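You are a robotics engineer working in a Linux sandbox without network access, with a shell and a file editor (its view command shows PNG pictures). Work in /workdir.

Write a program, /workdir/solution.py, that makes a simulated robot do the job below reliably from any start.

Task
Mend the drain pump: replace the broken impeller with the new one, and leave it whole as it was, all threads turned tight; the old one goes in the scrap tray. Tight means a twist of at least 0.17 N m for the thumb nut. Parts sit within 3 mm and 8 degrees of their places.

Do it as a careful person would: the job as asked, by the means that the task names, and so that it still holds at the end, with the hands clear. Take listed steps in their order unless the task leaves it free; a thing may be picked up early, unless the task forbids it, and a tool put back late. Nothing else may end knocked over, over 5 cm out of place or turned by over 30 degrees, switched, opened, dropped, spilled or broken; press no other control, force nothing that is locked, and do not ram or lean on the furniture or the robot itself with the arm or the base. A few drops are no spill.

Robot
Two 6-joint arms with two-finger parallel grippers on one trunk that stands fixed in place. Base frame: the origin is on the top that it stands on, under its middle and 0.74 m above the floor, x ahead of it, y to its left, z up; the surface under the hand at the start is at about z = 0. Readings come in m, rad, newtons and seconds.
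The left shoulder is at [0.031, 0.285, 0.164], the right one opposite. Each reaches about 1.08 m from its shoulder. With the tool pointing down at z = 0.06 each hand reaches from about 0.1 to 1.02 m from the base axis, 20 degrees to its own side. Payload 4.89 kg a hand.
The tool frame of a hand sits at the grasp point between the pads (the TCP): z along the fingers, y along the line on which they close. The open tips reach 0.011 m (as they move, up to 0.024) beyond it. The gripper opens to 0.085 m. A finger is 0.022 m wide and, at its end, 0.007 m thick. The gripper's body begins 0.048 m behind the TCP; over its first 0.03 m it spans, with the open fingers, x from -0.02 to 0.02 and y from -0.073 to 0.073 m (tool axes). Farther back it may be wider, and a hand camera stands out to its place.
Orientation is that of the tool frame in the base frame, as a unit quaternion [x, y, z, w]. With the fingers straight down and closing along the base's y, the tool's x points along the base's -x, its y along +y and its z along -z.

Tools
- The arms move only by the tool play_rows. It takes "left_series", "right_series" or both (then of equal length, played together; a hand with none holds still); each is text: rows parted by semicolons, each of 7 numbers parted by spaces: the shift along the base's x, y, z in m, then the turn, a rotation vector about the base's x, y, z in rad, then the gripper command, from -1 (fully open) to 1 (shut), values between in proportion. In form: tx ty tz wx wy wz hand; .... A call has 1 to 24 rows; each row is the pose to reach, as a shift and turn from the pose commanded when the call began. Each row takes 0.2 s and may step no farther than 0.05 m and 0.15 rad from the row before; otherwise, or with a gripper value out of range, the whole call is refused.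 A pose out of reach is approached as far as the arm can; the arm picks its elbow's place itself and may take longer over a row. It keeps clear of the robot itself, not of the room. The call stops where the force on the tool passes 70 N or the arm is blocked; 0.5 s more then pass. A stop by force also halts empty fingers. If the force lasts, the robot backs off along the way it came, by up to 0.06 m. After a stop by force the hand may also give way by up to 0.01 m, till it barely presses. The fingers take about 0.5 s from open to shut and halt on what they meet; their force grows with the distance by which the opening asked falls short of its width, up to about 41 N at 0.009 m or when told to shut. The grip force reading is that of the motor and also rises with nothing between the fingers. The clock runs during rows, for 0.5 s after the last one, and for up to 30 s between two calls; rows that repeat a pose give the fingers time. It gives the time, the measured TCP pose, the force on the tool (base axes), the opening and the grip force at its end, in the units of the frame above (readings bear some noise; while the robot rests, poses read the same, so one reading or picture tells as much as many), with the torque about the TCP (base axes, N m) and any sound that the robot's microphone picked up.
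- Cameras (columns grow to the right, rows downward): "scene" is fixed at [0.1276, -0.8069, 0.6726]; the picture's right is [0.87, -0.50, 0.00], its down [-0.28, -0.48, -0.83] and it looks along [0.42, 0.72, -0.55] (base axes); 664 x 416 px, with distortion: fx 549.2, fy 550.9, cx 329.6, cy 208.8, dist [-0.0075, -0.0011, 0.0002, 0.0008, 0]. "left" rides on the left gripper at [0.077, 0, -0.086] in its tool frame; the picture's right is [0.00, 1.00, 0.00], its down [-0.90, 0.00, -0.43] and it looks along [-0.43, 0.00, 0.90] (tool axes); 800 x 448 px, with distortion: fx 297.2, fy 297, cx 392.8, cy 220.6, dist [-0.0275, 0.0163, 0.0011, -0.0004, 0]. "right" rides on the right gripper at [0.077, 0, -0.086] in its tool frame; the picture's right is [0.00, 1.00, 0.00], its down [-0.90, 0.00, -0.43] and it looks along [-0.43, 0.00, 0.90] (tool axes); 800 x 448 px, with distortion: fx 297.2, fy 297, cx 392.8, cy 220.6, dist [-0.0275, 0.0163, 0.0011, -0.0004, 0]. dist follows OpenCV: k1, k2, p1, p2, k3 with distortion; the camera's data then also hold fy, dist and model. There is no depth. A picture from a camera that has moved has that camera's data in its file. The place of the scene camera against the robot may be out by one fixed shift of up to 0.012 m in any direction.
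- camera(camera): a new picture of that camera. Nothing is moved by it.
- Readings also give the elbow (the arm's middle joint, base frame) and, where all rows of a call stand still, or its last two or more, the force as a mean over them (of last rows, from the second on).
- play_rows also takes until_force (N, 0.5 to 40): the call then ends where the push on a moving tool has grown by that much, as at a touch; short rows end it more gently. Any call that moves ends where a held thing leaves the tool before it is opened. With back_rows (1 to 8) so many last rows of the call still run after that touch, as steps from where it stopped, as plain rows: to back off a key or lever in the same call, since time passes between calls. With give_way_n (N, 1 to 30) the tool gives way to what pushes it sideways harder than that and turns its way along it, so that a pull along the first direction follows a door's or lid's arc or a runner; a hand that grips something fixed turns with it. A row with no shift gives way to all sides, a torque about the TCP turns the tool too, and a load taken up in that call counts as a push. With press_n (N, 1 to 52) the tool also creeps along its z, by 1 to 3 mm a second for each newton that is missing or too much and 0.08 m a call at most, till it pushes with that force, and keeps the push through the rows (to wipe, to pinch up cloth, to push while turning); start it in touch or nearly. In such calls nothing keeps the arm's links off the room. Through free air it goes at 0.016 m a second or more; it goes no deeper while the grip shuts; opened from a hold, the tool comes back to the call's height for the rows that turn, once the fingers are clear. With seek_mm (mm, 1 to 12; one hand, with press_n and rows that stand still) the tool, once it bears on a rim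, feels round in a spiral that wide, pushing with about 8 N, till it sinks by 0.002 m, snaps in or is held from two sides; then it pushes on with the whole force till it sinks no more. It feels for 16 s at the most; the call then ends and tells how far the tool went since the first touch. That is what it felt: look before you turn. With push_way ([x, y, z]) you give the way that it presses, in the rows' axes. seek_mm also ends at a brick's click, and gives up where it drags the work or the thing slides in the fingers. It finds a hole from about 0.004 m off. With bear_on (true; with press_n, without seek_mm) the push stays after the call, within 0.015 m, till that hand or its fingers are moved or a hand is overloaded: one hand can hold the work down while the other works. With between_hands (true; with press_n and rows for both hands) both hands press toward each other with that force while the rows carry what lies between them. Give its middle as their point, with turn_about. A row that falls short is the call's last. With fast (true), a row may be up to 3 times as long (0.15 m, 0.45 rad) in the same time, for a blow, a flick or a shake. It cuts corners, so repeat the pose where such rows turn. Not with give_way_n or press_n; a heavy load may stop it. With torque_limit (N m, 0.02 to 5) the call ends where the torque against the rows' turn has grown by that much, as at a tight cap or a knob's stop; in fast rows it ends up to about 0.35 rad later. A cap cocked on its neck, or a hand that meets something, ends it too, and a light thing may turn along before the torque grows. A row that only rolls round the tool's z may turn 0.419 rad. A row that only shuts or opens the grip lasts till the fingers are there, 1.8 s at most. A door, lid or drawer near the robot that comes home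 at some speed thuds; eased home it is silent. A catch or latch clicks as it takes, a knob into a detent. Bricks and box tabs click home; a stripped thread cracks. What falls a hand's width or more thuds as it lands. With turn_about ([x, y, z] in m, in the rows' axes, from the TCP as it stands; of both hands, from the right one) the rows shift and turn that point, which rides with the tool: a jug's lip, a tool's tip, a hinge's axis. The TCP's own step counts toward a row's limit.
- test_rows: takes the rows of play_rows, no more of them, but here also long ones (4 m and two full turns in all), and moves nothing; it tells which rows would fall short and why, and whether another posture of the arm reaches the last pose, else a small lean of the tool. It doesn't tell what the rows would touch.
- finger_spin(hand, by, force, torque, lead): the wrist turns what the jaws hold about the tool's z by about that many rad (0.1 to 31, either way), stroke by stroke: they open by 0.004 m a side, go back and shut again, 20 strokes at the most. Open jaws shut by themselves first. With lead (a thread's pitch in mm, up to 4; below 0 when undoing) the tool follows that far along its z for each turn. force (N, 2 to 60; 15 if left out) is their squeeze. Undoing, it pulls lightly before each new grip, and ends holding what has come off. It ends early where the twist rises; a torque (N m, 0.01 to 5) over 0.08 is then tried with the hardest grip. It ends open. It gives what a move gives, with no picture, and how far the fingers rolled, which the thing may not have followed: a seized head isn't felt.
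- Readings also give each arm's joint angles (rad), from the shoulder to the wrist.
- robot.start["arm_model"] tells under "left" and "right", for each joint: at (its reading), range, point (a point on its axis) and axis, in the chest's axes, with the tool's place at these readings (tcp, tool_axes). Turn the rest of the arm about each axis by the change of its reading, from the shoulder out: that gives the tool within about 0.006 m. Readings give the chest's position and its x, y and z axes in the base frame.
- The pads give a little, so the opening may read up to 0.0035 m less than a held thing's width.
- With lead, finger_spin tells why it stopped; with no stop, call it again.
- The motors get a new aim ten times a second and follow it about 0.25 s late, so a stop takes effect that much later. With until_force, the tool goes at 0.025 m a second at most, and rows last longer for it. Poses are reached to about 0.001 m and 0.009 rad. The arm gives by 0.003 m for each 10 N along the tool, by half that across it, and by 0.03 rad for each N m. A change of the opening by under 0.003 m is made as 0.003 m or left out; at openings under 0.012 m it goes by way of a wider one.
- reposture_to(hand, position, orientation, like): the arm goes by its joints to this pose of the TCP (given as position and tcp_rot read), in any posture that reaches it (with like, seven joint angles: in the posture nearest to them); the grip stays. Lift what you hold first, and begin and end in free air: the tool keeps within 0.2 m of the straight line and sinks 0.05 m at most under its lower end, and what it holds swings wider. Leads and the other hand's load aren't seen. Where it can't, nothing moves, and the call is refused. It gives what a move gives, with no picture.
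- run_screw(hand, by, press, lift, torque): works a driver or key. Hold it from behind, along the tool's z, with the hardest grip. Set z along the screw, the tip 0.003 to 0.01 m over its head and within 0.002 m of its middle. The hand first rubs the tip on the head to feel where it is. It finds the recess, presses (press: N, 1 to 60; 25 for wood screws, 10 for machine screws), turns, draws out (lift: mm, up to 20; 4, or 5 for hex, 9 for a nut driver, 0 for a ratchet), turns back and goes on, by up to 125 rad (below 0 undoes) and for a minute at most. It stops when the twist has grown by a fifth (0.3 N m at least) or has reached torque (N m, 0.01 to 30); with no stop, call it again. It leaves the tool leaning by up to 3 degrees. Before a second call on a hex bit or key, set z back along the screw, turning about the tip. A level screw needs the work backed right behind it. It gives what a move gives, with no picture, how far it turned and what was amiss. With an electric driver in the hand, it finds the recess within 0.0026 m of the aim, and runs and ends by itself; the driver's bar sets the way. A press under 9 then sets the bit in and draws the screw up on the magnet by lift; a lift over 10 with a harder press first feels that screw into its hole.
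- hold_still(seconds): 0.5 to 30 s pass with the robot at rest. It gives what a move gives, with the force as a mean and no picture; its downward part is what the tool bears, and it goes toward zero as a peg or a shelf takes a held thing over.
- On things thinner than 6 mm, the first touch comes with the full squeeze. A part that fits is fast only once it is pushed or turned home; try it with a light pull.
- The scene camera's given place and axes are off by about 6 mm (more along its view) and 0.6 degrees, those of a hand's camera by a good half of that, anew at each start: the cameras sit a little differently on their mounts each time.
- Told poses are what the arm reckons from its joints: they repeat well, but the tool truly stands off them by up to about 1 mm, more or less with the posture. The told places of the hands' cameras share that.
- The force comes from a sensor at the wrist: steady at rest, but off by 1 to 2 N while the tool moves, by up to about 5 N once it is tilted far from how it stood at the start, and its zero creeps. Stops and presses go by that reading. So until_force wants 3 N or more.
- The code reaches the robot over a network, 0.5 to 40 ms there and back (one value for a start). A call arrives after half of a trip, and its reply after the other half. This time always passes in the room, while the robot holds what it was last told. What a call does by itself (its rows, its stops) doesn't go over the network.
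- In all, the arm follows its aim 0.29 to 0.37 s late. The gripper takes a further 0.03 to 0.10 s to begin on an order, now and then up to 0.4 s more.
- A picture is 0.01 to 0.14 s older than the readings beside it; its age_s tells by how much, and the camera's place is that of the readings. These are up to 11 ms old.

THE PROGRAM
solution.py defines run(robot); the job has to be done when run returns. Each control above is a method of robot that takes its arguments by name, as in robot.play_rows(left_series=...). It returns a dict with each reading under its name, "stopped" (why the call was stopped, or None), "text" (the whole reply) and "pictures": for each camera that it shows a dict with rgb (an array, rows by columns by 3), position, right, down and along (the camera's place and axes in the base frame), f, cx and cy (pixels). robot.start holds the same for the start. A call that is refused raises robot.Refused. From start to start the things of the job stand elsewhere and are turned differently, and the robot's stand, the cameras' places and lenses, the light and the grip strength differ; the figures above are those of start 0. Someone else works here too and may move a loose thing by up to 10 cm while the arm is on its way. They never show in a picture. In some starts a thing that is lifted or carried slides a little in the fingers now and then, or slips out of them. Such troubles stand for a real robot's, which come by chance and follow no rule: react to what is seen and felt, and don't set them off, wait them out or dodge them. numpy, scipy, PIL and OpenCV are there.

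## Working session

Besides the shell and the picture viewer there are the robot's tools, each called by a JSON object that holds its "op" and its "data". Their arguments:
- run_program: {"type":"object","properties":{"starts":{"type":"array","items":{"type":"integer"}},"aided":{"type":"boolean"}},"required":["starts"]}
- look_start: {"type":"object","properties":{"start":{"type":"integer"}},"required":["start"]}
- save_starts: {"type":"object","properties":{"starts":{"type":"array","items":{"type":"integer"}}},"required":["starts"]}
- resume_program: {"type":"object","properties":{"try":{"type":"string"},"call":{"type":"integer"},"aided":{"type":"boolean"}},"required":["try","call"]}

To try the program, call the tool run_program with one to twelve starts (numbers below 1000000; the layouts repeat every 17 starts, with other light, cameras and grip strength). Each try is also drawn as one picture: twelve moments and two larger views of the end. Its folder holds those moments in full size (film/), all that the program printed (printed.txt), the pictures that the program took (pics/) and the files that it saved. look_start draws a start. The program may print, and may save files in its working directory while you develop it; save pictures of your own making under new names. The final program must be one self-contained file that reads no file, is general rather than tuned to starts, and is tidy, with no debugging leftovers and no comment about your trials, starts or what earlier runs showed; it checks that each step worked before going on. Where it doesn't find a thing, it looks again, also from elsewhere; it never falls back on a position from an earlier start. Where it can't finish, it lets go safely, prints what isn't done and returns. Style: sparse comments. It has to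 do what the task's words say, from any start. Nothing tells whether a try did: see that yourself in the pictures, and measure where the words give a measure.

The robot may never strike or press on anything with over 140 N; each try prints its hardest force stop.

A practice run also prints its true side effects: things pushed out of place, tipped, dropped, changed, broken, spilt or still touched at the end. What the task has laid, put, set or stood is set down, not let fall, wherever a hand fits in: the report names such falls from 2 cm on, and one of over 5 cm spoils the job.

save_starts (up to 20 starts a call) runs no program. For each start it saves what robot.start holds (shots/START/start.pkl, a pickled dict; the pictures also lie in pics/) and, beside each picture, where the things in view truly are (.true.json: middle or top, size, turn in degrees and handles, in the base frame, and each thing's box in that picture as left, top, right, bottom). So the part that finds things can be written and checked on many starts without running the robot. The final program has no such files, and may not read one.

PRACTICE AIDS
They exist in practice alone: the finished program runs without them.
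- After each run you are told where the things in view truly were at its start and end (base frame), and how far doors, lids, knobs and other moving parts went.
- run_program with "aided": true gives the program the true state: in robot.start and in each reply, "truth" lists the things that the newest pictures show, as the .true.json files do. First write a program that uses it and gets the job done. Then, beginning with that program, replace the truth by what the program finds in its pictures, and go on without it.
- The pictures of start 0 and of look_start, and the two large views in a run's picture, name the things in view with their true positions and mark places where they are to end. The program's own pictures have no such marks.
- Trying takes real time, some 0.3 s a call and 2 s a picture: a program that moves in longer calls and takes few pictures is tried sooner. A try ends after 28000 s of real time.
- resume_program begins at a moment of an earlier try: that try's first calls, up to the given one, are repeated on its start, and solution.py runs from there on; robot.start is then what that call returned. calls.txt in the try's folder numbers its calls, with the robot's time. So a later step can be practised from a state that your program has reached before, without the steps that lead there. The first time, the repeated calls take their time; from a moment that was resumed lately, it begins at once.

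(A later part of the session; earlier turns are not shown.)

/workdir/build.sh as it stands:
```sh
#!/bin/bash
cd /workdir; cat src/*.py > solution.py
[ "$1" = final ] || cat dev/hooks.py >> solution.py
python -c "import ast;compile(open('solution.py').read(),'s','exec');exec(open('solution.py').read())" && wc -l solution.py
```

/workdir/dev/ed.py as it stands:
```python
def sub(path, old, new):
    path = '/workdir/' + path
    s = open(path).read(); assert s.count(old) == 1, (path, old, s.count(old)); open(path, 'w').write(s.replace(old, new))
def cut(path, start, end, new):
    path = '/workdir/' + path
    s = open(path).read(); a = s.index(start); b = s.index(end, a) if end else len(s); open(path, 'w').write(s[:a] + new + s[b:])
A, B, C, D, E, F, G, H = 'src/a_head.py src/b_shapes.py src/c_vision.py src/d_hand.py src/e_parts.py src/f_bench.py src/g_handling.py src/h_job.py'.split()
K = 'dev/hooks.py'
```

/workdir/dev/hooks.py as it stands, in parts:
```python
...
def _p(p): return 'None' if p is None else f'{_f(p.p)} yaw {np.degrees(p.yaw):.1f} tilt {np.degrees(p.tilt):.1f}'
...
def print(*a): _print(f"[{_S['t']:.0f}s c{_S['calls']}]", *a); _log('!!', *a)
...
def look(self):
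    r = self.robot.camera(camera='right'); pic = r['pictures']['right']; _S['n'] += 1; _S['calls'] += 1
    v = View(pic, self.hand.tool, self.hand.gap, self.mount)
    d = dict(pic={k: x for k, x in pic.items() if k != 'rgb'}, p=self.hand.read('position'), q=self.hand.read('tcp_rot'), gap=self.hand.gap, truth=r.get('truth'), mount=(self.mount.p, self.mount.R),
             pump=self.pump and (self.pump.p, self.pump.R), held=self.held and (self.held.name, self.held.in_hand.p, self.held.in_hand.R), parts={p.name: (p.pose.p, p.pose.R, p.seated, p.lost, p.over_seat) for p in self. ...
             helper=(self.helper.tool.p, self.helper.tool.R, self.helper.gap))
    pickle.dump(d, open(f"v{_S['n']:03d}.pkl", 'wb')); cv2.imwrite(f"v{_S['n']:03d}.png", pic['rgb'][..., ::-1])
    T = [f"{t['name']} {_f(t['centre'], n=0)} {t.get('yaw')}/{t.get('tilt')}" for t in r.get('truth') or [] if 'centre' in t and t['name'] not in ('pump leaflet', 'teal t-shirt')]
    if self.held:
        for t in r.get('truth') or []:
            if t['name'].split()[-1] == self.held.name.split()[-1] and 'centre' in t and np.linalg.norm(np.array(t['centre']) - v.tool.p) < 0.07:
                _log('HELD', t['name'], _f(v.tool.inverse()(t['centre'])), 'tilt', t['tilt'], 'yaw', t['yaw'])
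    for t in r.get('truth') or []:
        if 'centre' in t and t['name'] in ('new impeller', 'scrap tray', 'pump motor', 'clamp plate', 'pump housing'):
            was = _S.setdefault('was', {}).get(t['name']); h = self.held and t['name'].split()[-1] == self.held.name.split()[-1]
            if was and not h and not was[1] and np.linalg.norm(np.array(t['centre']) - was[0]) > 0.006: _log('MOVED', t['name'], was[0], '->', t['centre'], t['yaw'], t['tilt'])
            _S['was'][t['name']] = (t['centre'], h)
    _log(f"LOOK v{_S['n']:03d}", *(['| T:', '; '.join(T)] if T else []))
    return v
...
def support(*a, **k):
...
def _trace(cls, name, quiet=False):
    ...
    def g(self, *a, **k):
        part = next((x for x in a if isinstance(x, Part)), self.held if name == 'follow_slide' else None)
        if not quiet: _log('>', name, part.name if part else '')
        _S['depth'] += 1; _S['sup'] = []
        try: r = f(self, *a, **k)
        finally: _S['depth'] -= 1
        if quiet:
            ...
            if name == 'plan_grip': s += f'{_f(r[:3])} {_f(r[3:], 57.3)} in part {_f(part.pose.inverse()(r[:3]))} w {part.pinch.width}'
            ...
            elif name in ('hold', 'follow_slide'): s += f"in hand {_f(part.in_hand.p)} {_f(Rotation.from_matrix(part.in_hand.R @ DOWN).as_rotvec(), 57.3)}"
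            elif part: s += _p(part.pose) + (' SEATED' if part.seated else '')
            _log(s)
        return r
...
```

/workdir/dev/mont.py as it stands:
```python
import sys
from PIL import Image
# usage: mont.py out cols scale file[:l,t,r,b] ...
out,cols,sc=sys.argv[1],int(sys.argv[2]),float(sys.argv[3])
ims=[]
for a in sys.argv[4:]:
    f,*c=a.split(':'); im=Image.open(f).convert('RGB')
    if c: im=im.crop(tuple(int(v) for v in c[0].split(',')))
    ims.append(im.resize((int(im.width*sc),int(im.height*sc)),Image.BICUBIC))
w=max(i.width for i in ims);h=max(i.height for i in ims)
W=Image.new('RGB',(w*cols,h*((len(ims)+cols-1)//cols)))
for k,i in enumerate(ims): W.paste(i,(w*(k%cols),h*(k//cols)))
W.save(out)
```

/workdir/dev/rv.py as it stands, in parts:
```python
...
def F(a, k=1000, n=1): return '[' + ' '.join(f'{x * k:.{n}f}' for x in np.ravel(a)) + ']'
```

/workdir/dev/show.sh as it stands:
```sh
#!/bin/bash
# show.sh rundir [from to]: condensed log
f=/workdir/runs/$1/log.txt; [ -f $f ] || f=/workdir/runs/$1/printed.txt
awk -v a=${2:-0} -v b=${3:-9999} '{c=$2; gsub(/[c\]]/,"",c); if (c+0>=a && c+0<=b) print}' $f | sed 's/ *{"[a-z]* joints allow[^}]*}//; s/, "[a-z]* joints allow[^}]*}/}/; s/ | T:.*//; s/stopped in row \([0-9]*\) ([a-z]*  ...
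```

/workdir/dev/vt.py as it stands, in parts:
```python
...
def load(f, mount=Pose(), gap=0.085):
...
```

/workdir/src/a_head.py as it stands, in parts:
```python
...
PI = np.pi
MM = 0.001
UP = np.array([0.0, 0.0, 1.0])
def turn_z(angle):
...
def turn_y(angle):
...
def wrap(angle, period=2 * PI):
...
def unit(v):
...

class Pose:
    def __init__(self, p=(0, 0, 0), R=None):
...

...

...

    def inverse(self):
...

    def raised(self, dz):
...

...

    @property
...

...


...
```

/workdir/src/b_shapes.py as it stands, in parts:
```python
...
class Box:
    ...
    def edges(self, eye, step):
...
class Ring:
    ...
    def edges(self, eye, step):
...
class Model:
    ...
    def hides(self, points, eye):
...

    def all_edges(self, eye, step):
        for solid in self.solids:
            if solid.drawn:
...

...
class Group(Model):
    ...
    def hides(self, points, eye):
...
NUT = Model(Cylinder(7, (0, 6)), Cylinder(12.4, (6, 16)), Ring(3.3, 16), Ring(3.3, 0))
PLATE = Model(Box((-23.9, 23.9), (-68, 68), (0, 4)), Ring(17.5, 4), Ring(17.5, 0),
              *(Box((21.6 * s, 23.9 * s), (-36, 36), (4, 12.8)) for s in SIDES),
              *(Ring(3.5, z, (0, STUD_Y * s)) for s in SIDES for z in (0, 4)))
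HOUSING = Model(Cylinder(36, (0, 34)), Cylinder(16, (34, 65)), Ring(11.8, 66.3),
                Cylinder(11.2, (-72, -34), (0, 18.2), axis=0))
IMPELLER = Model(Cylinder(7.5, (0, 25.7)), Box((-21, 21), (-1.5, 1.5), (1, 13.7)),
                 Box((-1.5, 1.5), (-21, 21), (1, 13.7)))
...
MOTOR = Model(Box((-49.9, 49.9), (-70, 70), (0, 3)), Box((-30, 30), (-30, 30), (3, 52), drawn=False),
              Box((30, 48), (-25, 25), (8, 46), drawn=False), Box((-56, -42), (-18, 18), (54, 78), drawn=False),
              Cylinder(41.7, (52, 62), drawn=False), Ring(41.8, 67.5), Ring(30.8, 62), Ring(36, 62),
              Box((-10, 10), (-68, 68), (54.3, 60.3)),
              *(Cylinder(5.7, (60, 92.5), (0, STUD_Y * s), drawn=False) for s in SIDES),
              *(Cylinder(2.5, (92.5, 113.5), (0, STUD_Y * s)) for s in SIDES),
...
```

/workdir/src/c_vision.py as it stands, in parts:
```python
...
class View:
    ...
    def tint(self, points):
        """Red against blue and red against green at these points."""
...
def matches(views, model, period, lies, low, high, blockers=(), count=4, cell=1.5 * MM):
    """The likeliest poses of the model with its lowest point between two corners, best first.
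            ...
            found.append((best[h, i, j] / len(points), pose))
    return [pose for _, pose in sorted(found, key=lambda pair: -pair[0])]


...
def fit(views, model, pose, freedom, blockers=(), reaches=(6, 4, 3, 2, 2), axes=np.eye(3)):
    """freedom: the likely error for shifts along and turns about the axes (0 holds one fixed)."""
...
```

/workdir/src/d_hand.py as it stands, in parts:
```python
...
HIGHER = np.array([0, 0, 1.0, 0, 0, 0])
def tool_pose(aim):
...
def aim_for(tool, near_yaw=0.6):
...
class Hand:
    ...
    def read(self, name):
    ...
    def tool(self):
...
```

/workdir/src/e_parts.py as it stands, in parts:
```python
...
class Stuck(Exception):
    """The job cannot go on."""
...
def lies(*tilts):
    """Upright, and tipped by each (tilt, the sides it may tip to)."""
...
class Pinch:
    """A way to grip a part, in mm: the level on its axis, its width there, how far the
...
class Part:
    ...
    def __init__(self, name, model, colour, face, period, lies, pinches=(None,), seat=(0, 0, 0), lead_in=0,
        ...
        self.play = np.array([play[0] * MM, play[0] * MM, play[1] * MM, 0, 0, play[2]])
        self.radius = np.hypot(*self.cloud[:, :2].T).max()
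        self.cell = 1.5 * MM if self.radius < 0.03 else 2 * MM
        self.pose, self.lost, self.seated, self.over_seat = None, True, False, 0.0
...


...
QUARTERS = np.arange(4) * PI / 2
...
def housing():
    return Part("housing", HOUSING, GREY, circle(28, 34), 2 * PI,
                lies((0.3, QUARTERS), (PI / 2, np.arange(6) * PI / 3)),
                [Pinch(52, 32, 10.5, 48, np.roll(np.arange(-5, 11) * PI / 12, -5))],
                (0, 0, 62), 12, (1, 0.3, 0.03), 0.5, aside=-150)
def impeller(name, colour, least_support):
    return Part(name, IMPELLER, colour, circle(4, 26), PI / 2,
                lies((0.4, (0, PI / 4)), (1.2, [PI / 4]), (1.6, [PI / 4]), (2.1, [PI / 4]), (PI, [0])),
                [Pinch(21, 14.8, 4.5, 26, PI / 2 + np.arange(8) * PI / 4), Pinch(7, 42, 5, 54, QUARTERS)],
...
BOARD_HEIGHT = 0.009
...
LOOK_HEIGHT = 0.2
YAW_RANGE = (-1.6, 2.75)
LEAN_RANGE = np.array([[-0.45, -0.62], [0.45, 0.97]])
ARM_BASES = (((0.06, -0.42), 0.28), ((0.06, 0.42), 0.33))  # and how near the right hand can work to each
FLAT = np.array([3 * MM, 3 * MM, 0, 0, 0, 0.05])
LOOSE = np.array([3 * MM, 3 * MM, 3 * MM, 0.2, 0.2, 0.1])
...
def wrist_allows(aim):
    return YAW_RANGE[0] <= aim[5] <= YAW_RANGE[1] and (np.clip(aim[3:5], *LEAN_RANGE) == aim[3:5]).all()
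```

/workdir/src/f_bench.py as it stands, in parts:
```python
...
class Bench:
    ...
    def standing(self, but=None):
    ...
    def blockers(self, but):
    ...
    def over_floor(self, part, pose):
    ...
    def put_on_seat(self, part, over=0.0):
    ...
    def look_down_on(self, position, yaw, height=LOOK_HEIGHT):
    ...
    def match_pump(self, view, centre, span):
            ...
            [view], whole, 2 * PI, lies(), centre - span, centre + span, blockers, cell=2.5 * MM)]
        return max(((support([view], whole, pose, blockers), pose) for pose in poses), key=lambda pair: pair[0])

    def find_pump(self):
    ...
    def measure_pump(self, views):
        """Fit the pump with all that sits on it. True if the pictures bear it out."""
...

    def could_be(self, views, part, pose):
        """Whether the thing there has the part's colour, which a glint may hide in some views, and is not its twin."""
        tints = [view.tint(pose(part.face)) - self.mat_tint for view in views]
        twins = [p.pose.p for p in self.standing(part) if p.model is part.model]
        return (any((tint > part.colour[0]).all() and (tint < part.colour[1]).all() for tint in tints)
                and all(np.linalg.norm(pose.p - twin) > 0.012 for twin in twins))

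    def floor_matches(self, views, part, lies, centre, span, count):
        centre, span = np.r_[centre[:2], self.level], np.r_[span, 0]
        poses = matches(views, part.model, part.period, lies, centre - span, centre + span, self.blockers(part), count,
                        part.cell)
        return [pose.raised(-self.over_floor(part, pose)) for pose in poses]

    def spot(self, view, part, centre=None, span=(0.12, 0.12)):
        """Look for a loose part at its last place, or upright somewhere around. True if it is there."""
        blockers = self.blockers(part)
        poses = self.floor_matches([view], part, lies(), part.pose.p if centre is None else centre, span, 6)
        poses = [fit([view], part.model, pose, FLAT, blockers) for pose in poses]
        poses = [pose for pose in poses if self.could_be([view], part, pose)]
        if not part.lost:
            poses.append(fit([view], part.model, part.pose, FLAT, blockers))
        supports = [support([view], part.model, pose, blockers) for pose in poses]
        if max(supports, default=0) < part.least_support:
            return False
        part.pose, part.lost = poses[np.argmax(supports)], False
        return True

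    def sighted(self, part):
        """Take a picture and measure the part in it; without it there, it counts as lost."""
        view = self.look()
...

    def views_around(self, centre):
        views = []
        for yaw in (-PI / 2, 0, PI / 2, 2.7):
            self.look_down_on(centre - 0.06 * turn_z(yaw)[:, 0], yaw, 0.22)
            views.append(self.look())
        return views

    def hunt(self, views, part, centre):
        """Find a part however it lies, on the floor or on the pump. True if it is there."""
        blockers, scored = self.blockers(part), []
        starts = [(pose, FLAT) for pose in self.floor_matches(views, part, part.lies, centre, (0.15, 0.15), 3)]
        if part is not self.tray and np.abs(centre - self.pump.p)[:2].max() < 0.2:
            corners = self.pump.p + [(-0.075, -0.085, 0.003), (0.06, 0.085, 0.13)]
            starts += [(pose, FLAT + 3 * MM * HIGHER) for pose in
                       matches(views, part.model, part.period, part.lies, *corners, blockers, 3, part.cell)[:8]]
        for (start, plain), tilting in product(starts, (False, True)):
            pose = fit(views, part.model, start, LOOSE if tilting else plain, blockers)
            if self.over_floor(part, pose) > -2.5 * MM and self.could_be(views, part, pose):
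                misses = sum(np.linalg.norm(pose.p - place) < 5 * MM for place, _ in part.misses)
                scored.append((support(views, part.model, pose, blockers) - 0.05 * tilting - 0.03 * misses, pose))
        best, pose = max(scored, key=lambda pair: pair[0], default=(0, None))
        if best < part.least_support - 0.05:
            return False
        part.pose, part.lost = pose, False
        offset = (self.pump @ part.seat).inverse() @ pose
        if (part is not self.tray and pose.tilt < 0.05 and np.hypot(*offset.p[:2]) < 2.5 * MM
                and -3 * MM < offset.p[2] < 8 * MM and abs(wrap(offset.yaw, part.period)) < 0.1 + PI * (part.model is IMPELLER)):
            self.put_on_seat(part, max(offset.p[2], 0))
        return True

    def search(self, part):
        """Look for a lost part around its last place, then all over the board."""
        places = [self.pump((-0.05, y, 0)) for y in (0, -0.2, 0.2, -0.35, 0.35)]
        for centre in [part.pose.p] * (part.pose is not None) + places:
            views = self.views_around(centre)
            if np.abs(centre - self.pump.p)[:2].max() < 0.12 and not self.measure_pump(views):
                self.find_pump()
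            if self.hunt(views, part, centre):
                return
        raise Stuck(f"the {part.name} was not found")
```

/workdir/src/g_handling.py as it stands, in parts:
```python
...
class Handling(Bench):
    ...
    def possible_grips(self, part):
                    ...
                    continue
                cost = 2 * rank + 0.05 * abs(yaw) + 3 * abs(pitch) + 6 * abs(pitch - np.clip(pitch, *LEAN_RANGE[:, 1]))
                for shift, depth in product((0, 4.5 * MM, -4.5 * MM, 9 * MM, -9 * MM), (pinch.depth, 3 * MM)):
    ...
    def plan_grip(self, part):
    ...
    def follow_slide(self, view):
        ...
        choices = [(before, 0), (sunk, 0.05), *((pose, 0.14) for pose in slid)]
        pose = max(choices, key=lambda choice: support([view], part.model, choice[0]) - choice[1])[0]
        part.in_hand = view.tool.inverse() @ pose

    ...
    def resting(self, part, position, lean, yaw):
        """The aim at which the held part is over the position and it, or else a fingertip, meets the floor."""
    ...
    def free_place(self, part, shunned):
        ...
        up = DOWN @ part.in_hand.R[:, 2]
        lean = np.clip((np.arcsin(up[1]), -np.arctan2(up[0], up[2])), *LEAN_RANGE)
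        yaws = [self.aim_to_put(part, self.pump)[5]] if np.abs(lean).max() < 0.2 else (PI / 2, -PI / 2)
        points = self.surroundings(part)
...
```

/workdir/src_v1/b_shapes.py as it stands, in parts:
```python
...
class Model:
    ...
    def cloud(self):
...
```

View /tmp/m.png

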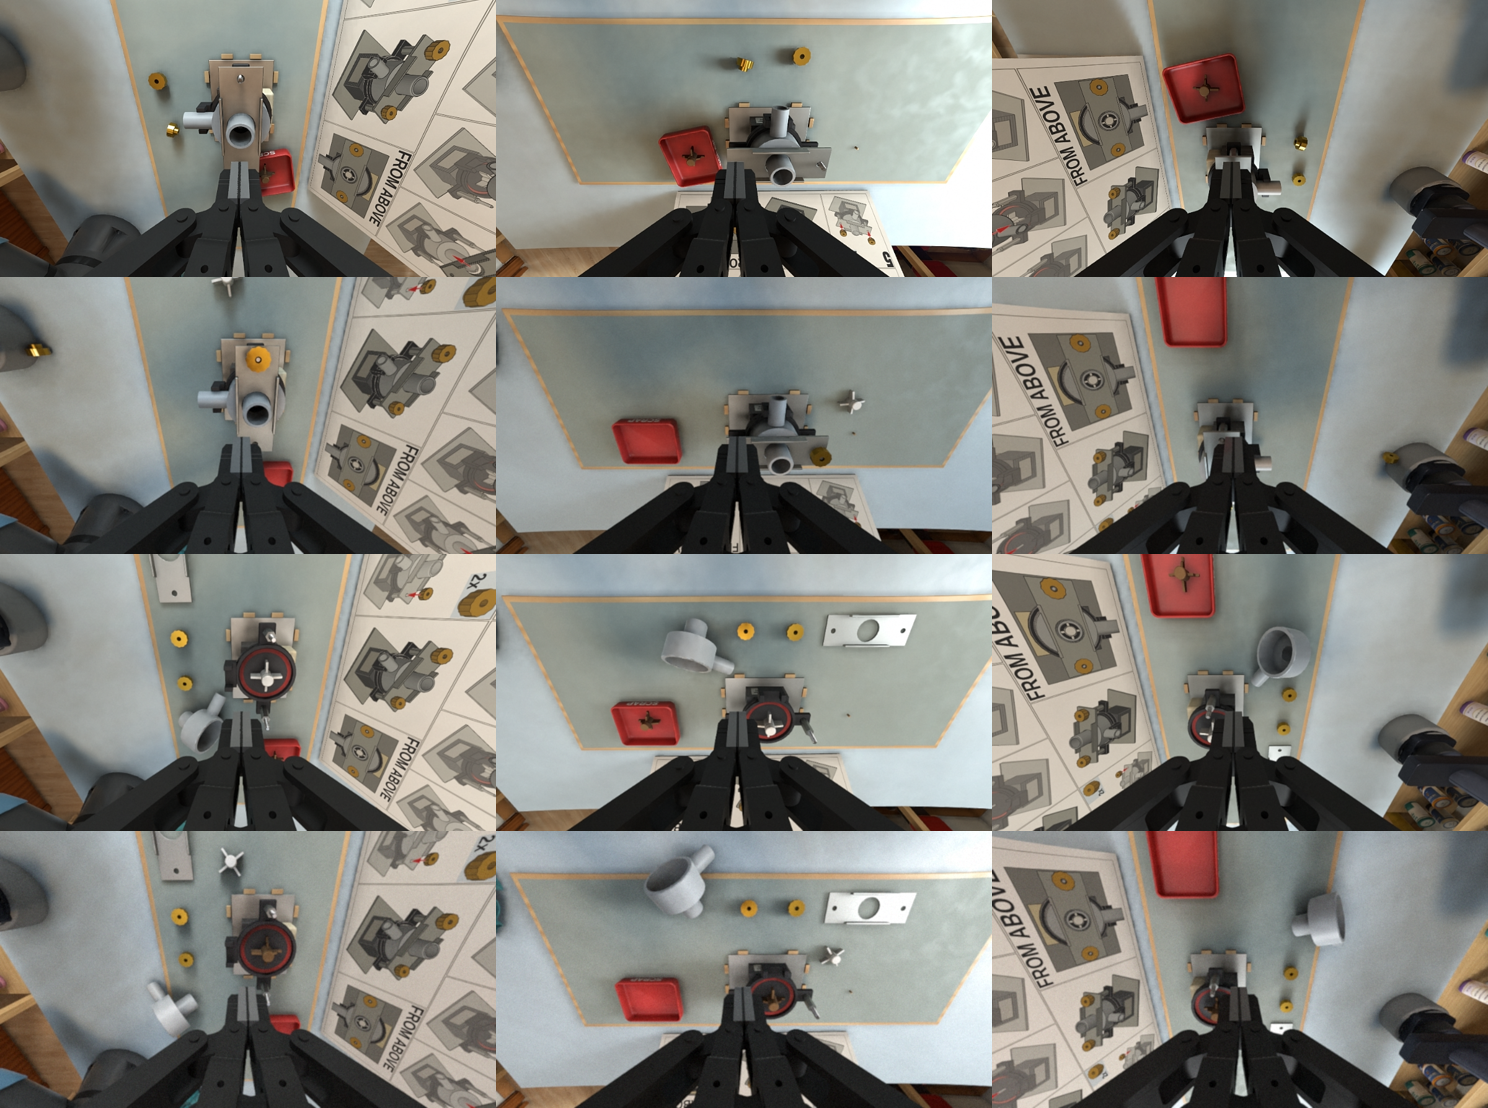

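```bash
cd /workdir && sed -n '/^def draw/,/^def six/p' dev/vt.py; dev/show.sh 025_start12 299 320 | grep -o "LOOK v[0-9]*" | tr '\n' ' '; python - <<'E'
import pickle
d=pickle.load(open('/workdir/runs/025_start12/v067.pkl','rb'))
print([t for t in d['truth'] if 'nut' in t['name']])
E
python dev/mont.py /tmp/m.png 3 2.2 runs/025_start12/v066.png:300,60,500,260 runs/025_start12/v067.png:300,120,500,320 runs/025_start15/v027.png:300,120,500,320 runs/025_start12/v068.png:300,100,500,300 runs/025_start12/v069.png:300,100,500,300 runs/025_start12/v070.png:300,100,500,300
```

```text
def draw(v, items, sc=5, box=None, pad=14, blockers=()):
    allp = []
    for m, p in items:
        others = [(a, b) for a, b in items if a is not m or b is not p] + list(blockers)
        allp.append(v.outline(m, p, others, spacing=2.5)[1])
    P = np.concatenate(allp)
    if box is None: box = (*np.maximum(P.min(0) - pad, 0).astype(int), *np.minimum(P.max(0) + pad, v.raw.shape[1::-1]).astype(int))
    l, t, r, b = box
    im = cv2.resize(v.raw[t:b, l:r], None, fx=sc, fy=sc, interpolation=cv2.INTER_CUBIC)
    im = (255 * (im / 255.) ** 0.7).astype(np.uint8)
    for q in P: cv2.circle(im, tuple(np.round((q - [l, t] + 0.5) * sc - 0.5).astype(int)), 1, (0, 255, 0), -1)
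    return im
def sheet(ims, out, width=1600):
    rows, cur, w = [], [], 0
    for i in ims:
        if w + i.shape[1] > width and cur: rows.append(cur); cur, w = [], 0
        cur.append(i); w += i.shape[1]
    rows.append(cur)
    W = max(sum(i.shape[1] for i in r) for r in rows)
    R = []
    for r in rows:
        h = max(i.shape[0] for i in r)
        x = np.concatenate([np.pad(i, ((0, h - i.shape[0]), (0, 0), (0, 0))) for i in r], 1)
        R.append(np.pad(x, ((0, 0), (0, W - x.shape[1]), (0, 0))))
    cv2.imwrite(out, np.concatenate(R)[..., ::-1])
def six(c): return Pose(c[:3], Rotation.from_rotvec(c[3:]).as_matrix())
LOOK v066 LOOK v067 LOOK v068 LOOK v069 LOOK v070 LOOK v071 LOOK v072 LOOK v073 [{'name': 'thumb nut', 'centre': [0.264, -0.031, 0.017], 'size': [0.025, 0.025, 0.016], 'yaw': 174.0, 'tilt': 0, 'foot_top_z': [0.009, 0.025]}, {'name': 'thumb nut', 'centre': [0.277, -0.115, 0.022], 'size': [0.025, 0.025, 0.016], 'yaw': 73.0, 'tilt': 90, 'foot_top_z': [0.009, 0.034]}]
```

View /tmp/m.png

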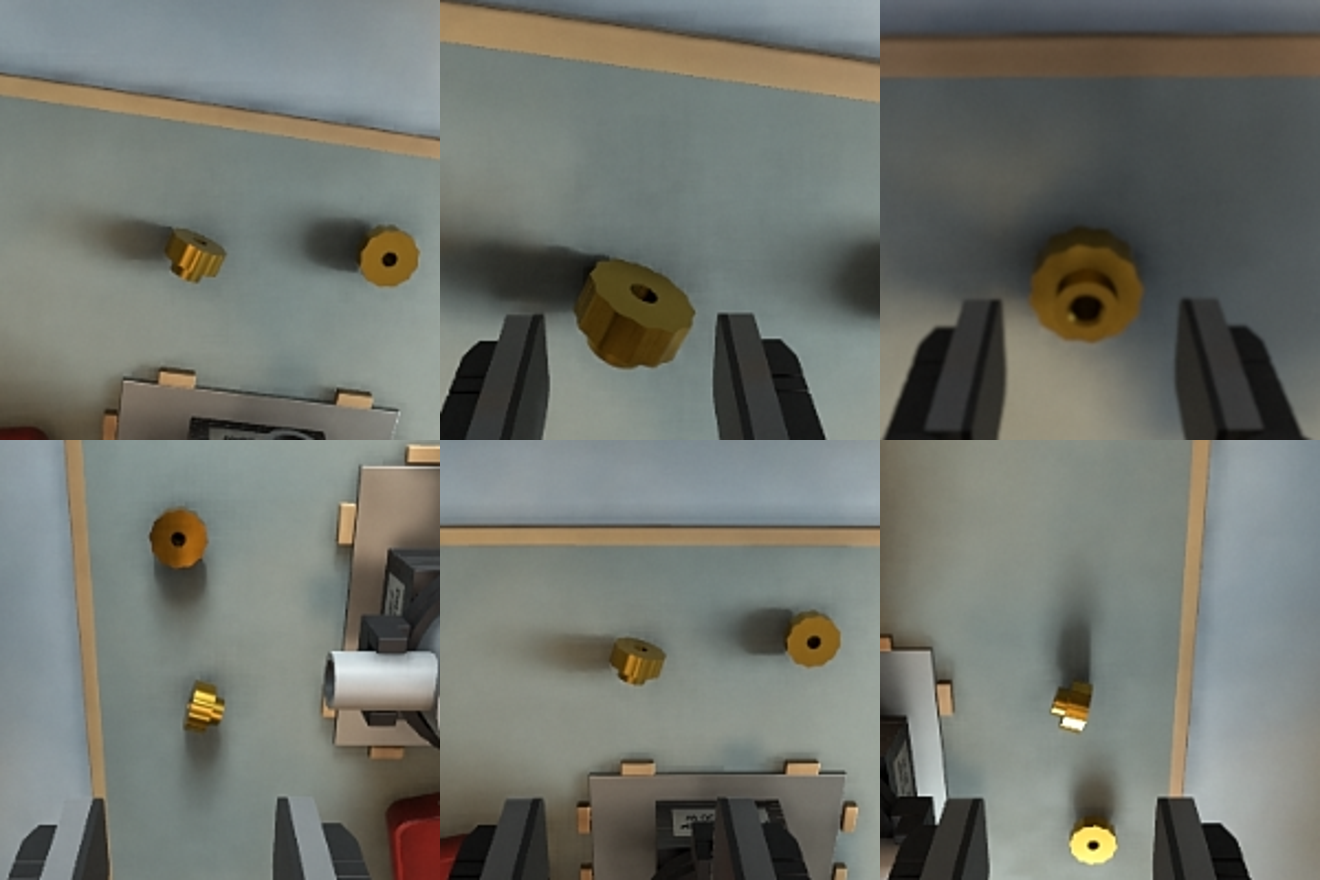

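```bash
cd /workdir && cat > /tmp/t1.py <<'E'
exec(open('/workdir/dev/rv.py').read())
import time
R='/workdir/runs/025_start12/'
vs=[load(R+f'v{n:03d}.pkl') for n in (62,63,64,65)]
job=vs[-1][0]; views=[v for _,v in vs]; part=job.nuts[0]
job.measure_pump(views); print(F(job.pump.p))
bl=job.blockers(part)
for yaw in np.arange(12)*PI/6:
    Rr=turn_z(yaw)@turn_y(PI/2)
    p=Pose(np.array([.277,-.115,job.level+.0124])-Rr@[0,0,.008],Rr)
    t=time.time();q=fit(views,NUT,p,FLAT*[1,1,1,1,1,4],bl)
    print(round(np.degrees(yaw)),round(support(views,NUT,p,bl),2),round(support(views,NUT,q,bl),2),F(q((0,0,.008))),round(np.degrees(q.yaw)),round(time.time()-t,2), job.could_be(views,part,q))
for lie in part.lies:
    for p in job.floor_matches(views,part,[lie],part.pose.p,(.15,.15),3):
        q=fit(views,NUT,p,FLAT,bl)
        print(round(np.degrees(p.tilt)),F(p((0,0,.008))),round(np.degrees(p.yaw)),round(support(views,NUT,q,bl),2), job.could_be(views,part,q))
E
python /tmp/t1.py
```

```text
[394.2 -71.1 10.1]
0 0.38 0.42 [275.8 -115.2 22.5] -7 0.06 True
30 0.43 0.42 [277.1 -114.4 22.5] 32 0.06 False
60 0.34 0.43 [279.2 -114.3 22.5] 59 0.06 False
90 0.37 0.39 [278.1 -114.9 22.5] 88 0.06 False
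120 0.35 0.42 [275.0 -116.7 22.5] 123 0.05 True
150 0.52 0.76 [276.0 -116.4 22.5] 163 0.06 True
180 0.47 0.76 [276.1 -116.2 22.5] 163 0.06 True
210 0.5 0.54 [276.6 -113.5 22.5] -151 0.06 True
240 0.37 0.47 [277.3 -113.6 22.5] -125 0.06 True
270 0.35 0.37 [275.5 -114.6 22.5] -92 0.06 True
300 0.35 0.37 [277.7 -115.2 22.5] -57 0.05 True
330 0.44 0.46 [276.2 -115.3 22.5] -25 0.05 True
0 [273.9 -116.3 18.1] 0 0.53 True
0 [263.4 -32.3 18.1] 0 0.78 False
0 [267.9 -47.3 18.1] 0 0.29 True
23 [264.1 -29.4 20.2] -78 0.58 False
23 [275.8 -115.0 20.2] -148 0.48 True
23 [273.1 -113.4 20.2] -78 0.46 True
48 [499.1 -227.0 20.7] -169 0.31 False
48 [273.8 -119.6 20.7] 76 0.42 True
48 [274.4 -111.7 20.7] -100 0.49 True
90 [499.3 -226.2 26.5] 8 0.36 False
90 [497.0 -227.0 22.5] -172 0.33 False
90 [497.9 -201.8 22.5] 0 0.31 True
149 [272.1 -116.9 23.4] 74 0.46 True
149 [263.7 -32.2 23.4] 131 0.35 True
149 [273.4 -112.9 23.4] -98 0.51 True
180 [272.4 -117.8 18.1] 0 0.41 True
180 [267.9 -50.3 18.1] 0 0.26 False
180 [266.4 -38.3 18.1] 0 0.37 True
```

```bash
cd /workdir && cat > /tmp/t2.py <<'E'
exec(open('/workdir/dev/rv.py').read())
from scipy.spatial import ConvexHull
for name,m,com in (('housing',HOUSING,(-6,0,27)),('impeller',IMPELLER,(0,0,10.5)),('nut',NUT,(0,0,9.7)),('plate',PLATE,(0,0,2.5))):
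    P=np.concatenate([p for s in m.solids for p,_ in s.edges(np.zeros(3)+[0,0,1e-3],0.7*MM)]); com=np.array(com)*MM
    rng=np.random.default_rng(0); res={}
    for k in range(150):
        u=unit(rng.normal(size=3)); h=lambda u:(com@u-(P@u).min())
        for s in np.geomspace(.1,.002,400):
            v=unit(u+s*rng.normal(size=3))
            if h(v)<h(u): u=v
        # up direction in part frame -> tilt, side
        tilt=np.arccos(u[2]); side=np.arctan2(u[1],-u[0])
        key=(round(tilt/.1)*.1, 0 if name=='nut' or abs(u[2])>.999 else round(wrap(side, PI/2 if name=='impeller' else 2*PI)/.2)*.2)
        res[key]=res.get(key,0)+1
    print(name, sorted([(round(a,2),round(b,2),n) for (a,b),n in res.items()]))
lie=turn_y(1.0)@turn_z(0.7); u=lie[2]; print(np.arccos(u[2]),np.arctan2(u[1],-u[0]))
E
python /tmp/t2.py; grep -h "= spot" runs/024_*/log.txt | grep -E "tray|impeller" | sed 's/.*= spot //' | awk '{n=$1" "$2; s=$0; sub(/.*sup \[/,"",s); sub(/\].*/,"",s); k=split(s,a,", "); m=0; for(i=1;i<=k;i++) if(a[i]>m)m=a[i]; printf "%s %s; ", $1, m}' | cut -c1-900
```

```text
housing [(0.0, 0, 33), (1.6, -2.0, 22), (1.6, -1.8, 1), (1.6, -1.6, 1), (1.6, -1.4, 1), (1.6, 1.4, 1), (1.6, 2.0, 15), (2.1, -2.0, 33), (2.1, -1.8, 1), (2.1, -0.8, 1), (2.1, -0.4, 1), (2.1, 0.6, 1), (2.1, 0.8, 1), (2.1, 2.0, 32), (2.2, 2.2, 1), (2.3, -2.2, 1), (2.4, -2.4, 1), (2.5, -2.6, 2), (3.1, 0, 1)]
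impeller [(0.0, 0, 38), (1.6, -0.8, 17), (1.6, 0.8, 19), (1.8, 0.8, 1), (2.2, -0.8, 37), (2.2, 0.8, 28), (3.1, 0, 10)]
nut [(0.0, 0, 18), (0.8, 0, 35), (1.6, 0, 60), (3.1, 0, 37)]
plate [(0.0, 0, 61), (0.1, -3.2, 2), (0.1, 0.0, 1), (0.2, -3.2, 1), (0.3, 0.0, 1), (0.4, 0.0, 2), (0.4, 3.2, 1), (0.5, -3.2, 1), (0.5, 0.0, 1), (0.7, -3.2, 1), (0.7, 0.0, 1), (1.0, 0.0, 3), (1.1, 3.2, 1), (1.6, -3.2, 4), (1.6, 0.0, 7), (1.6, 3.2, 6), (2.4, 0.0, 1), (3.1, 0, 55)]
0.9999999999999999 0.7
scrap 0.52; new 0.74; scrap 0.61; scrap 0.74; new 0.72; new 0.68; scrap 0.52; new 0.8; scrap 0.55; scrap 0.76; new 0.78; new 0.71; scrap 0.56; new 0.82; new 0.79; new 0.71; scrap 0.51; scrap 0.7; new 0.79; new 0.8; scrap 0.6; new 0.78; scrap 0.48; scrap 0.68; new 0.79; new 0.78; scrap 0.51; new 0.74; scrap 0.6; scrap 0.63; new 0.78; new 0.73; scrap 0.53; new 0.8; new 0.68; scrap 0.61; scrap 0.66; new 0.78; new 0.71; scrap 0.55; new 0.75; scrap 0.61; scrap 0.74; new 0.76; new 0.7; scrap 0.52; new 0.76; scrap 0.57; scrap 0.69; new 0.8; new 0.69; 
```

```bash
cd /workdir && cat > /tmp/e1.py <<'E'
exec(open('/workdir/dev/ed.py').read())
sub(B, '''    def all_edges(self, eye, step):
        for solid in self.solids:''', '''    def contains(self, point):
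        return self.hides(point[None], point + MM * UP)[0]

    def all_edges(self, eye, step):
        for solid in self.solids:''')
sub(E, '''        self.radius = np.hypot(*self.cloud[:, :2].T).max()
''', '''        self.middle, self.radius = self.cloud.mean(axis=0), np.hypot(*self.cloud[:, :2].T).max()
''')
sub(E, '''lies((0.3, QUARTERS), (PI / 2, np.arange(6) * PI / 3)),
                [Pinch(52, 32, 10.5, 48, np.roll(np.arange(-5, 11) * PI / 12, -5))],''',
 '''lies((0.3, QUARTERS), (0.7, QUARTERS), (PI / 2, range(-2, 3)), (2.13, (-2, 2)), (PI, [0])),
                [Pinch(52, 32, 10.5, 48, np.roll(np.arange(-5, 11) * PI / 12, -5)),
                 Pinch(20, 72, 6, 85, np.arange(-11, 13) * PI / 12)],''')
sub(E, '(1.2, [PI / 4]), (1.6, [PI / 4]), (2.1, [PI / 4])', '(1.0, [PI / 4]), (PI / 2, [PI / 4]), (2.2, [PI / 4])')
sub(E, '''YAW_RANGE = (-1.6, 2.75)
LEAN_RANGE = np.array([[-0.45, -0.62], [0.45, 0.97]])
''', '''MOST_LEAN = np.array([0.45, 0.97])
LOW_LEAN = (-0.62, 0.97)  # about y, next to the floor, where the camera is in the way
SHOULDER = (0.031, -0.285)
''')
sub(E, '''    return YAW_RANGE[0] <= aim[5] <= YAW_RANGE[1] and (np.clip(aim[3:5], *LEAN_RANGE) == aim[3:5]).all()
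''', '''    x, y = aim[:2] - SHOULDER
    return abs(aim[5] - np.arctan2(y, x)) < 2.4 and (np.abs(aim[3:5]) <= MOST_LEAN).all()
''')
sub(G, 'np.clip(pitch, *LEAN_RANGE[:, 1])', 'np.clip(pitch, *LOW_LEAN)')
sub(G, '''        lean = np.clip((np.arcsin(up[1]), -np.arctan2(up[0], up[2])), *LEAN_RANGE)
''', '''        lean = np.clip((np.arcsin(up[1]), -np.arctan2(up[0], up[2])), -MOST_LEAN, MOST_LEAN)
        while lean[1] < LOW_LEAN[0]:
            load = tool_pose(self.resting(part, self.pump.p, lean, 0)) @ part.in_hand
            if self.over_floor(part, load) < MM:
                break
            lean[1] += 0.05
''')
cut(F, '    def could_be', '    def sighted', '''    def could_be(self, views, part, pose):
        """Whether the thing there has the part's colour, which a glint may hide in some views, and is no other."""
        tints = [view.tint(pose(part.face)) - self.mat_tint for view in views]
        middle, twins = pose(part.middle), [p for p in self.standing(part) if p.model is part.model]
        return (any((tint > part.colour[0]).all() and (tint < part.colour[1]).all() for tint in tints)
                and all(np.linalg.norm(middle - twin.pose(twin.middle)) > 0.014 for twin in twins)
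                and not MOTOR.contains(self.pump.inverse()(middle)))

    def floor_matches(self, views, part, lies, centre, span, count, depth=0.0):
        low, high = np.r_[centre[:2] - span, self.level - depth], np.r_[centre[:2] + span, self.level + 0.1 * MM]
        poses = matches(views, part.model, part.period, lies, low, high, self.blockers(part), count, part.cell)
        return [pose.raised(-self.over_floor(part, pose)) for pose in poses]

    def spot(self, view, part, centre=None, span=(0.12, 0.12)):
        """Look for a loose part at its last place, or upright somewhere around. True if it is there."""
        blockers, poses = self.blockers(part), []
        if part.lost or part.pose.tilt < 0.01:
            poses = self.floor_matches([view], part, lies(), part.pose.p if centre is None else centre, span, 6)
            poses = [fit([view], part.model, pose, FLAT, blockers) for pose in poses]
            poses = [pose for pose in poses if self.could_be([view], part, pose)]
        if not part.lost:
            poses.append(fit([view], part.model, part.pose, FLAT, blockers))
        supports = [support([view], part.model, pose, blockers) for pose in poses]
        if max(supports, default=0) < part.least_support:
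            return False
        part.pose, part.lost = poses[np.argmax(supports)], False
        return True

''')
cut(F, '    def views_around', None, '''    def views_around(self, centre):
        views = []
        for yaw in (-PI / 2, 0, PI / 2, 2.3):
            self.look_down_on(centre - 0.06 * turn_z(yaw)[:, 0], yaw, 0.22)
            views.append(self.look())
        return views

    def rated(self, views, part, start, tilting=False):
        """Fit the part from this start. Gives how well that is borne out, and the pose."""
        blockers, aloft = self.blockers(part), self.over_floor(part, start) > MM
        pose = fit(views, part.model, start, LOOSE if tilting else FLAT + 3 * MM * HIGHER * aloft, blockers, (6, 3, 2))
        height = self.over_floor(part, pose)
        if height < -2.5 * MM or not self.could_be(views, part, pose):
            return 0.0, pose
        misses = sum(np.linalg.norm(pose.p - place) < 5 * MM for place, _ in part.misses)
        merit = support(views, part.model, pose, blockers) - 0.07 * tilting - 0.03 * misses
        return merit, pose.raised(-height * (height < 2.5 * MM))

    def hunt(self, views, part, centre, span):
        """The best rated pose of a part that may lie in any way, on the floor or on the pump."""
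        starts = self.floor_matches(views, part, part.lies, centre, span, 3, BOARD_HEIGHT)
        low = np.maximum(self.pump.p + (-0.075, -0.085, 0.003), np.r_[centre[:2] - span, 0])
        high = np.minimum(self.pump.p + (0.06, 0.085, 0.13), np.r_[centre[:2] + span, 1])
        if part is not self.tray and (low < high).all():
            starts += matches(views, part.model, part.period, part.lies, low, high, self.blockers(part), 2, part.cell)
        found, leads = best_first(self.rated(views, part, start) for start in starts), []
        for _, pose in found:
            if len(leads) < 3 and all(np.linalg.norm(pose(part.middle) - lead(part.middle)) > 0.02 for lead in leads):
                leads.append(pose)
        if part.radius < 0.03:  # small parts show too few edges to tell their lie at once
            for lead, lie, yaw in product(leads, part.lies, np.arange(12) * PI / 6):
                start = Pose(lead(part.middle) - turn_z(yaw) @ lie @ part.middle, turn_z(yaw) @ lie)
                start = start.raised(self.over_floor(part, lead) - self.over_floor(part, start))
                found.append(self.rated(views, part, start))
        found = best_first(found)[:6]
        return best_first(found + [self.rated(views, part, pose, tilting=True) for _, pose in found])[0]

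    def note_found(self, part, pose):
        part.pose, part.lost = pose, False
        offset = (self.pump @ part.seat).inverse() @ pose
        aligned = part.model is IMPELLER or abs(wrap(offset.yaw, part.period)) < 0.1
        if (part is not self.tray and aligned and pose.tilt < 0.05
                and np.hypot(*offset.p[:2]) < 2.5 * MM and -3 * MM < offset.p[2] < 8 * MM):
            self.put_on_seat(part, max(offset.p[2], 0))

    def search(self, part):
        """Look for a lost part around its last place, then all over the board and beside it."""
        places = [self.pump((x, y, 0)) for y in (0, -0.25, 0.25, -0.4, 0.4) for x in (-0.13, 0.05)]
        found = []
        for centre in [part.pose.p] * (part.pose is not None) + places:
            views = self.views_around(centre)
            if np.abs(centre - self.pump.p)[:2].max() < 0.12 and not self.measure_pump(views):
                self.find_pump()
            merit, pose = self.hunt(views, part, centre, 0.15)
            if merit > part.least_support - 0.1 and np.abs(pose.p - centre)[:2].max() > 0.06:
                merit, pose = self.hunt(self.views_around(pose.p), part, pose.p, 0.04)
            found.append((merit, pose))
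            if merit > part.least_support + 0.1:
                break
        merit, pose = best_first(found)[0]
        if merit < part.least_support - 0.05:
            raise Stuck(f"the {part.name} was not found")
        self.note_found(part, pose)
''')
sub(C, '''    return [pose for _, pose in sorted(found, key=lambda pair: -pair[0])]
''', '''    return [pose for _, pose in best_first(found)]
''')
sub(A, '''class Pose:''', '''def best_first(rated):
    return sorted(rated, key=lambda pair: -pair[0])


class Pose:''')
sub(F, "return max(((support([view], whole, pose, blockers), pose) for pose in poses), key=lambda pair: pair[0])", "return best_first((support([view], whole, pose, blockers), pose) for pose in poses)[0]")
sub(G, '''        pose = max(choices, key=lambda choice: support([view], part.model, choice[0]) - choice[1])[0]
''', '''        pose = best_first((support([view], part.model, pose) - doubt, pose) for pose, doubt in choices)[0][1]
''')
sub(K, "            elif part: s +=", "            elif name == 'hunt': s += f'merit {r[0]:.2f} ' + _p(r[1])\n            elif part: s +=")
E
python /tmp/e1.py; ./build.sh
cat > dev/hunts.py <<'E'
# replay the hunts of the given runs offline: hunts.py RUN[:max]...
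exec(open('/workdir/dev/rv.py').read())
import time, re
for arg in sys.argv[1:]:
    run,*sel=arg.split(':'); R=f'/workdir/runs/{run}/'; looks=[]; k=0
    for line in open(R+'log.txt'):
        m=re.search(r'LOOK v(\d+)',line)
        if m: looks.append(int(m[1]))
        m=re.search(r'= hunt (.*?) ->',line)
        if m:
            k+=1
            if sel and str(k) not in sel[0].split(','): continue
            vs=[load(R+f'v{n:03d}.pkl') for n in looks[-4:]]
            job=vs[-1][0]; views=[v for _,v in vs]; part=[p for p in job.parts if p.name==m[1]][0]
            centre=np.mean([v.tool.p+0.06*turn_z(aim_for(v.tool)[5])[:,0] for v in views],axis=0)
            if np.abs(centre-job.pump.p)[:2].max()<.12: job.measure_pump(views)
            t=time.time(); merit,pose=job.hunt(views,part,centre,0.15)
            key={'housing':'pump housing'}.get(part.name,'thumb nut' if 'nut' in part.name else part.name)
            T={(tuple(x['centre']),x['yaw'],x['tilt']) for v in views for x in v.d['truth'] or [] if x['name']==key and 'centre' in x}
            print(run,k,looks[-4],part.name,f'{merit:.2f}',F(pose(part.middle),n=0),f'tilt {np.degrees(pose.tilt):.0f} {time.time()-t:.0f}s | T',*[f'{F(c,n=0)}/{ti}' for c,y,ti in T],flush=True)
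            if merit>0 and len(sys.argv)==2:
                job.note_found(part,pose)
                try: a=job.plan_grip(part); print('   grip',F(a[:3]),F(a[3:],57.3,0),part.pinch.width,part.seated)
                except Stuck as e: print(e)
E
(python dev/hunts.py 025_start12:1,2,3,4 025_start15:1,2 025_start10:1,3 > /tmp/a.txt &  python dev/hunts.py 025_start0:1,2 025_start5:1 025_start14 > /tmp/b.txt; wait); cat /tmp/a.txt /tmp/b.txt
```

```text
1563 solution.py
025_start12 1 33 new impeller 0.71 [407 95 19] tilt 0 21s | T [407 95 22]/0
025_start12 2 40 new impeller 0.73 [406 94 19] tilt 0 21s | T [406 95 22]/0
025_start12 3 62 right thumb nut 0.54 [274 -114 24] tilt 149 17s | T [277 -115 22]/90 [264 -31 17]/0
025_start12 4 68 right thumb nut 0.54 [273 -113 20] tilt 23 16s | T [277 -115 22]/90 [264 -31 17]/0
025_start15 1 15 left thumb nut 0.76 [281 -30 16] tilt 0 16s | T [280 -30 17]/0 [264 -105 17]/0
025_start15 2 22 left thumb nut 0.72 [270 -8 18] tilt 180 16s | T [269 -8 17]/180 [264 -105 17]/0
025_start10 1 11 right thumb nut 0.37 [464 -236 25] tilt 90 16s | T [394 -14 117]/0 [57 -17 13]/90
025_start10 3 20 right thumb nut 0.36 [350 60 19] tilt 48 16s | T [394 -14 117]/0 [57 -17 13]/90
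025_start0 1 16 left thumb nut 0.80 [264 -31 16] tilt 0 14s | T [264 -31 17]/0 [263 -104 17]/0
025_start0 2 46 housing 0.61 [287 -175 37] tilt 122 39s | T [287 -169 32]/124
025_start5 1 23 housing 0.54 [233 -195 38] tilt 122 35s | T [232 -191 30]/123
025_start14 1 55 left thumb nut 0.82 [285 13 18] tilt 180 16s | T [393 -125 117]/0 [285 13 17]/180
025_start14 2 61 left thumb nut 0.79 [285 14 18] tilt 180 15s | T [393 -125 117]/0 [285 13 17]/180
025_start14 3 69 left thumb nut 0.78 [263 -35 22] tilt 90 16s | T [262 -36 22]/90 [393 -125 117]/0
025_start14 4 77 left thumb nut 0.78 [265 -49 20] tilt 48 16s | T [266 -50 19]/45 [393 -125 117]/0
025_start14 5 88 left thumb nut 0.89 [339 -27 23] tilt 0 17s | T [338 -27 23]/0 [393 -125 117]/0
025_start14 6 99 left thumb nut 0.85 [301 -24 17] tilt 0 17s | T [393 -125 117]/0 [301 -24 17]/0
```

```bash
cd /workdir && cat > /tmp/t1.py <<'E'
exec(open('/workdir/dev/rv.py').read())
R='/workdir/runs/025_start12/'
vs=[load(R+f'v{n:03d}.pkl') for n in (62,63,64,65)]
job=vs[-1][0]; views=[v for _,v in vs]; part=job.nuts[0]
job.measure_pump(views); bl=job.blockers(part); print(part.middle)
for c in ((.274,-.114),(.2725,-.1165),(.276,-.116)):
  for reaches in ((6,3,2),(6,4,3,2,2),(8,6,4,3,2,2)):
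   for fr in (FLAT, FLAT*[1,1,1,1,1,5]):
    out=[]
    for yaw in np.arange(12)*PI/6:
        Rr=turn_z(yaw)@turn_y(PI/2)
        p=Pose(np.array([*c,job.level+.0124])-Rr@part.middle,Rr)
        q=fit(views,NUT,p,fr,bl,reaches); out.append(round(support(views,NUT,q,bl),2))
    print(c,reaches,fr[5],*out)
E
python /tmp/t1.py
```

```text
[4.60818182e-06 3.25260652e-19 7.31818182e-03]
(0.274, -0.114) (6, 3, 2) 0.05 0.42 0.38 0.42 0.37 0.38 0.58 0.42 0.39 0.39 0.38 0.44 0.43
(0.274, -0.114) (6, 3, 2) 0.25 0.41 0.36 0.43 0.37 0.38 0.76 0.43 0.39 0.39 0.38 0.45 0.42
(0.274, -0.114) (6, 4, 3, 2, 2) 0.05 0.42 0.43 0.43 0.41 0.39 0.65 0.44 0.4 0.49 0.39 0.46 0.43
(0.274, -0.114) (6, 4, 3, 2, 2) 0.25 0.41 0.4 0.44 0.37 0.4 0.76 0.48 0.39 0.49 0.38 0.45 0.43
(0.274, -0.114) (8, 6, 4, 3, 2, 2) 0.05 0.41 0.4 0.43 0.4 0.39 0.64 0.47 0.4 0.49 0.37 0.47 0.43
(0.274, -0.114) (8, 6, 4, 3, 2, 2) 0.25 0.42 0.39 0.45 0.42 0.39 0.76 0.76 0.4 0.49 0.37 0.47 0.49
(0.2725, -0.1165) (6, 3, 2) 0.05 0.43 0.41 0.4 0.41 0.4 0.47 0.36 0.38 0.36 0.36 0.41 0.42
(0.2725, -0.1165) (6, 3, 2) 0.25 0.45 0.41 0.4 0.44 0.4 0.47 0.37 0.39 0.38 0.36 0.42 0.44
(0.2725, -0.1165) (6, 4, 3, 2, 2) 0.05 0.41 0.42 0.4 0.41 0.38 0.53 0.41 0.4 0.38 0.39 0.4 0.4
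(0.2725, -0.1165) (6, 4, 3, 2, 2) 0.25 0.44 0.42 0.41 0.43 0.41 0.76 0.39 0.41 0.38 0.39 0.43 0.45
(0.2725, -0.1165) (8, 6, 4, 3, 2, 2) 0.05 0.41 0.41 0.41 0.4 0.39 0.66 0.48 0.39 0.37 0.39 0.42 0.4
(0.2725, -0.1165) (8, 6, 4, 3, 2, 2) 0.25 0.44 0.42 0.41 0.43 0.4 0.76 0.57 0.42 0.39 0.39 0.43 0.45
(0.276, -0.116) (6, 3, 2) 0.05 0.39 0.43 0.36 0.36 0.4 0.69 0.58 0.48 0.38 0.37 0.38 0.45
(0.276, -0.116) (6, 3, 2) 0.25 0.42 0.44 0.37 0.37 0.4 0.76 0.76 0.48 0.37 0.36 0.4 0.46
(0.276, -0.116) (6, 4, 3, 2, 2) 0.05 0.39 0.42 0.39 0.37 0.46 0.65 0.56 0.49 0.38 0.36 0.39 0.46
(0.276, -0.116) (6, 4, 3, 2, 2) 0.25 0.43 0.42 0.37 0.4 0.45 0.76 0.76 0.52 0.38 0.37 0.39 0.46
(0.276, -0.116) (8, 6, 4, 3, 2, 2) 0.05 0.4 0.43 0.43 0.37 0.46 0.65 0.56 0.53 0.38 0.39 0.4 0.45
(0.276, -0.116) (8, 6, 4, 3, 2, 2) 0.25 0.43 0.41 0.43 0.45 0.47 0.76 0.76 0.54 0.39 0.44 0.4 0.45
```

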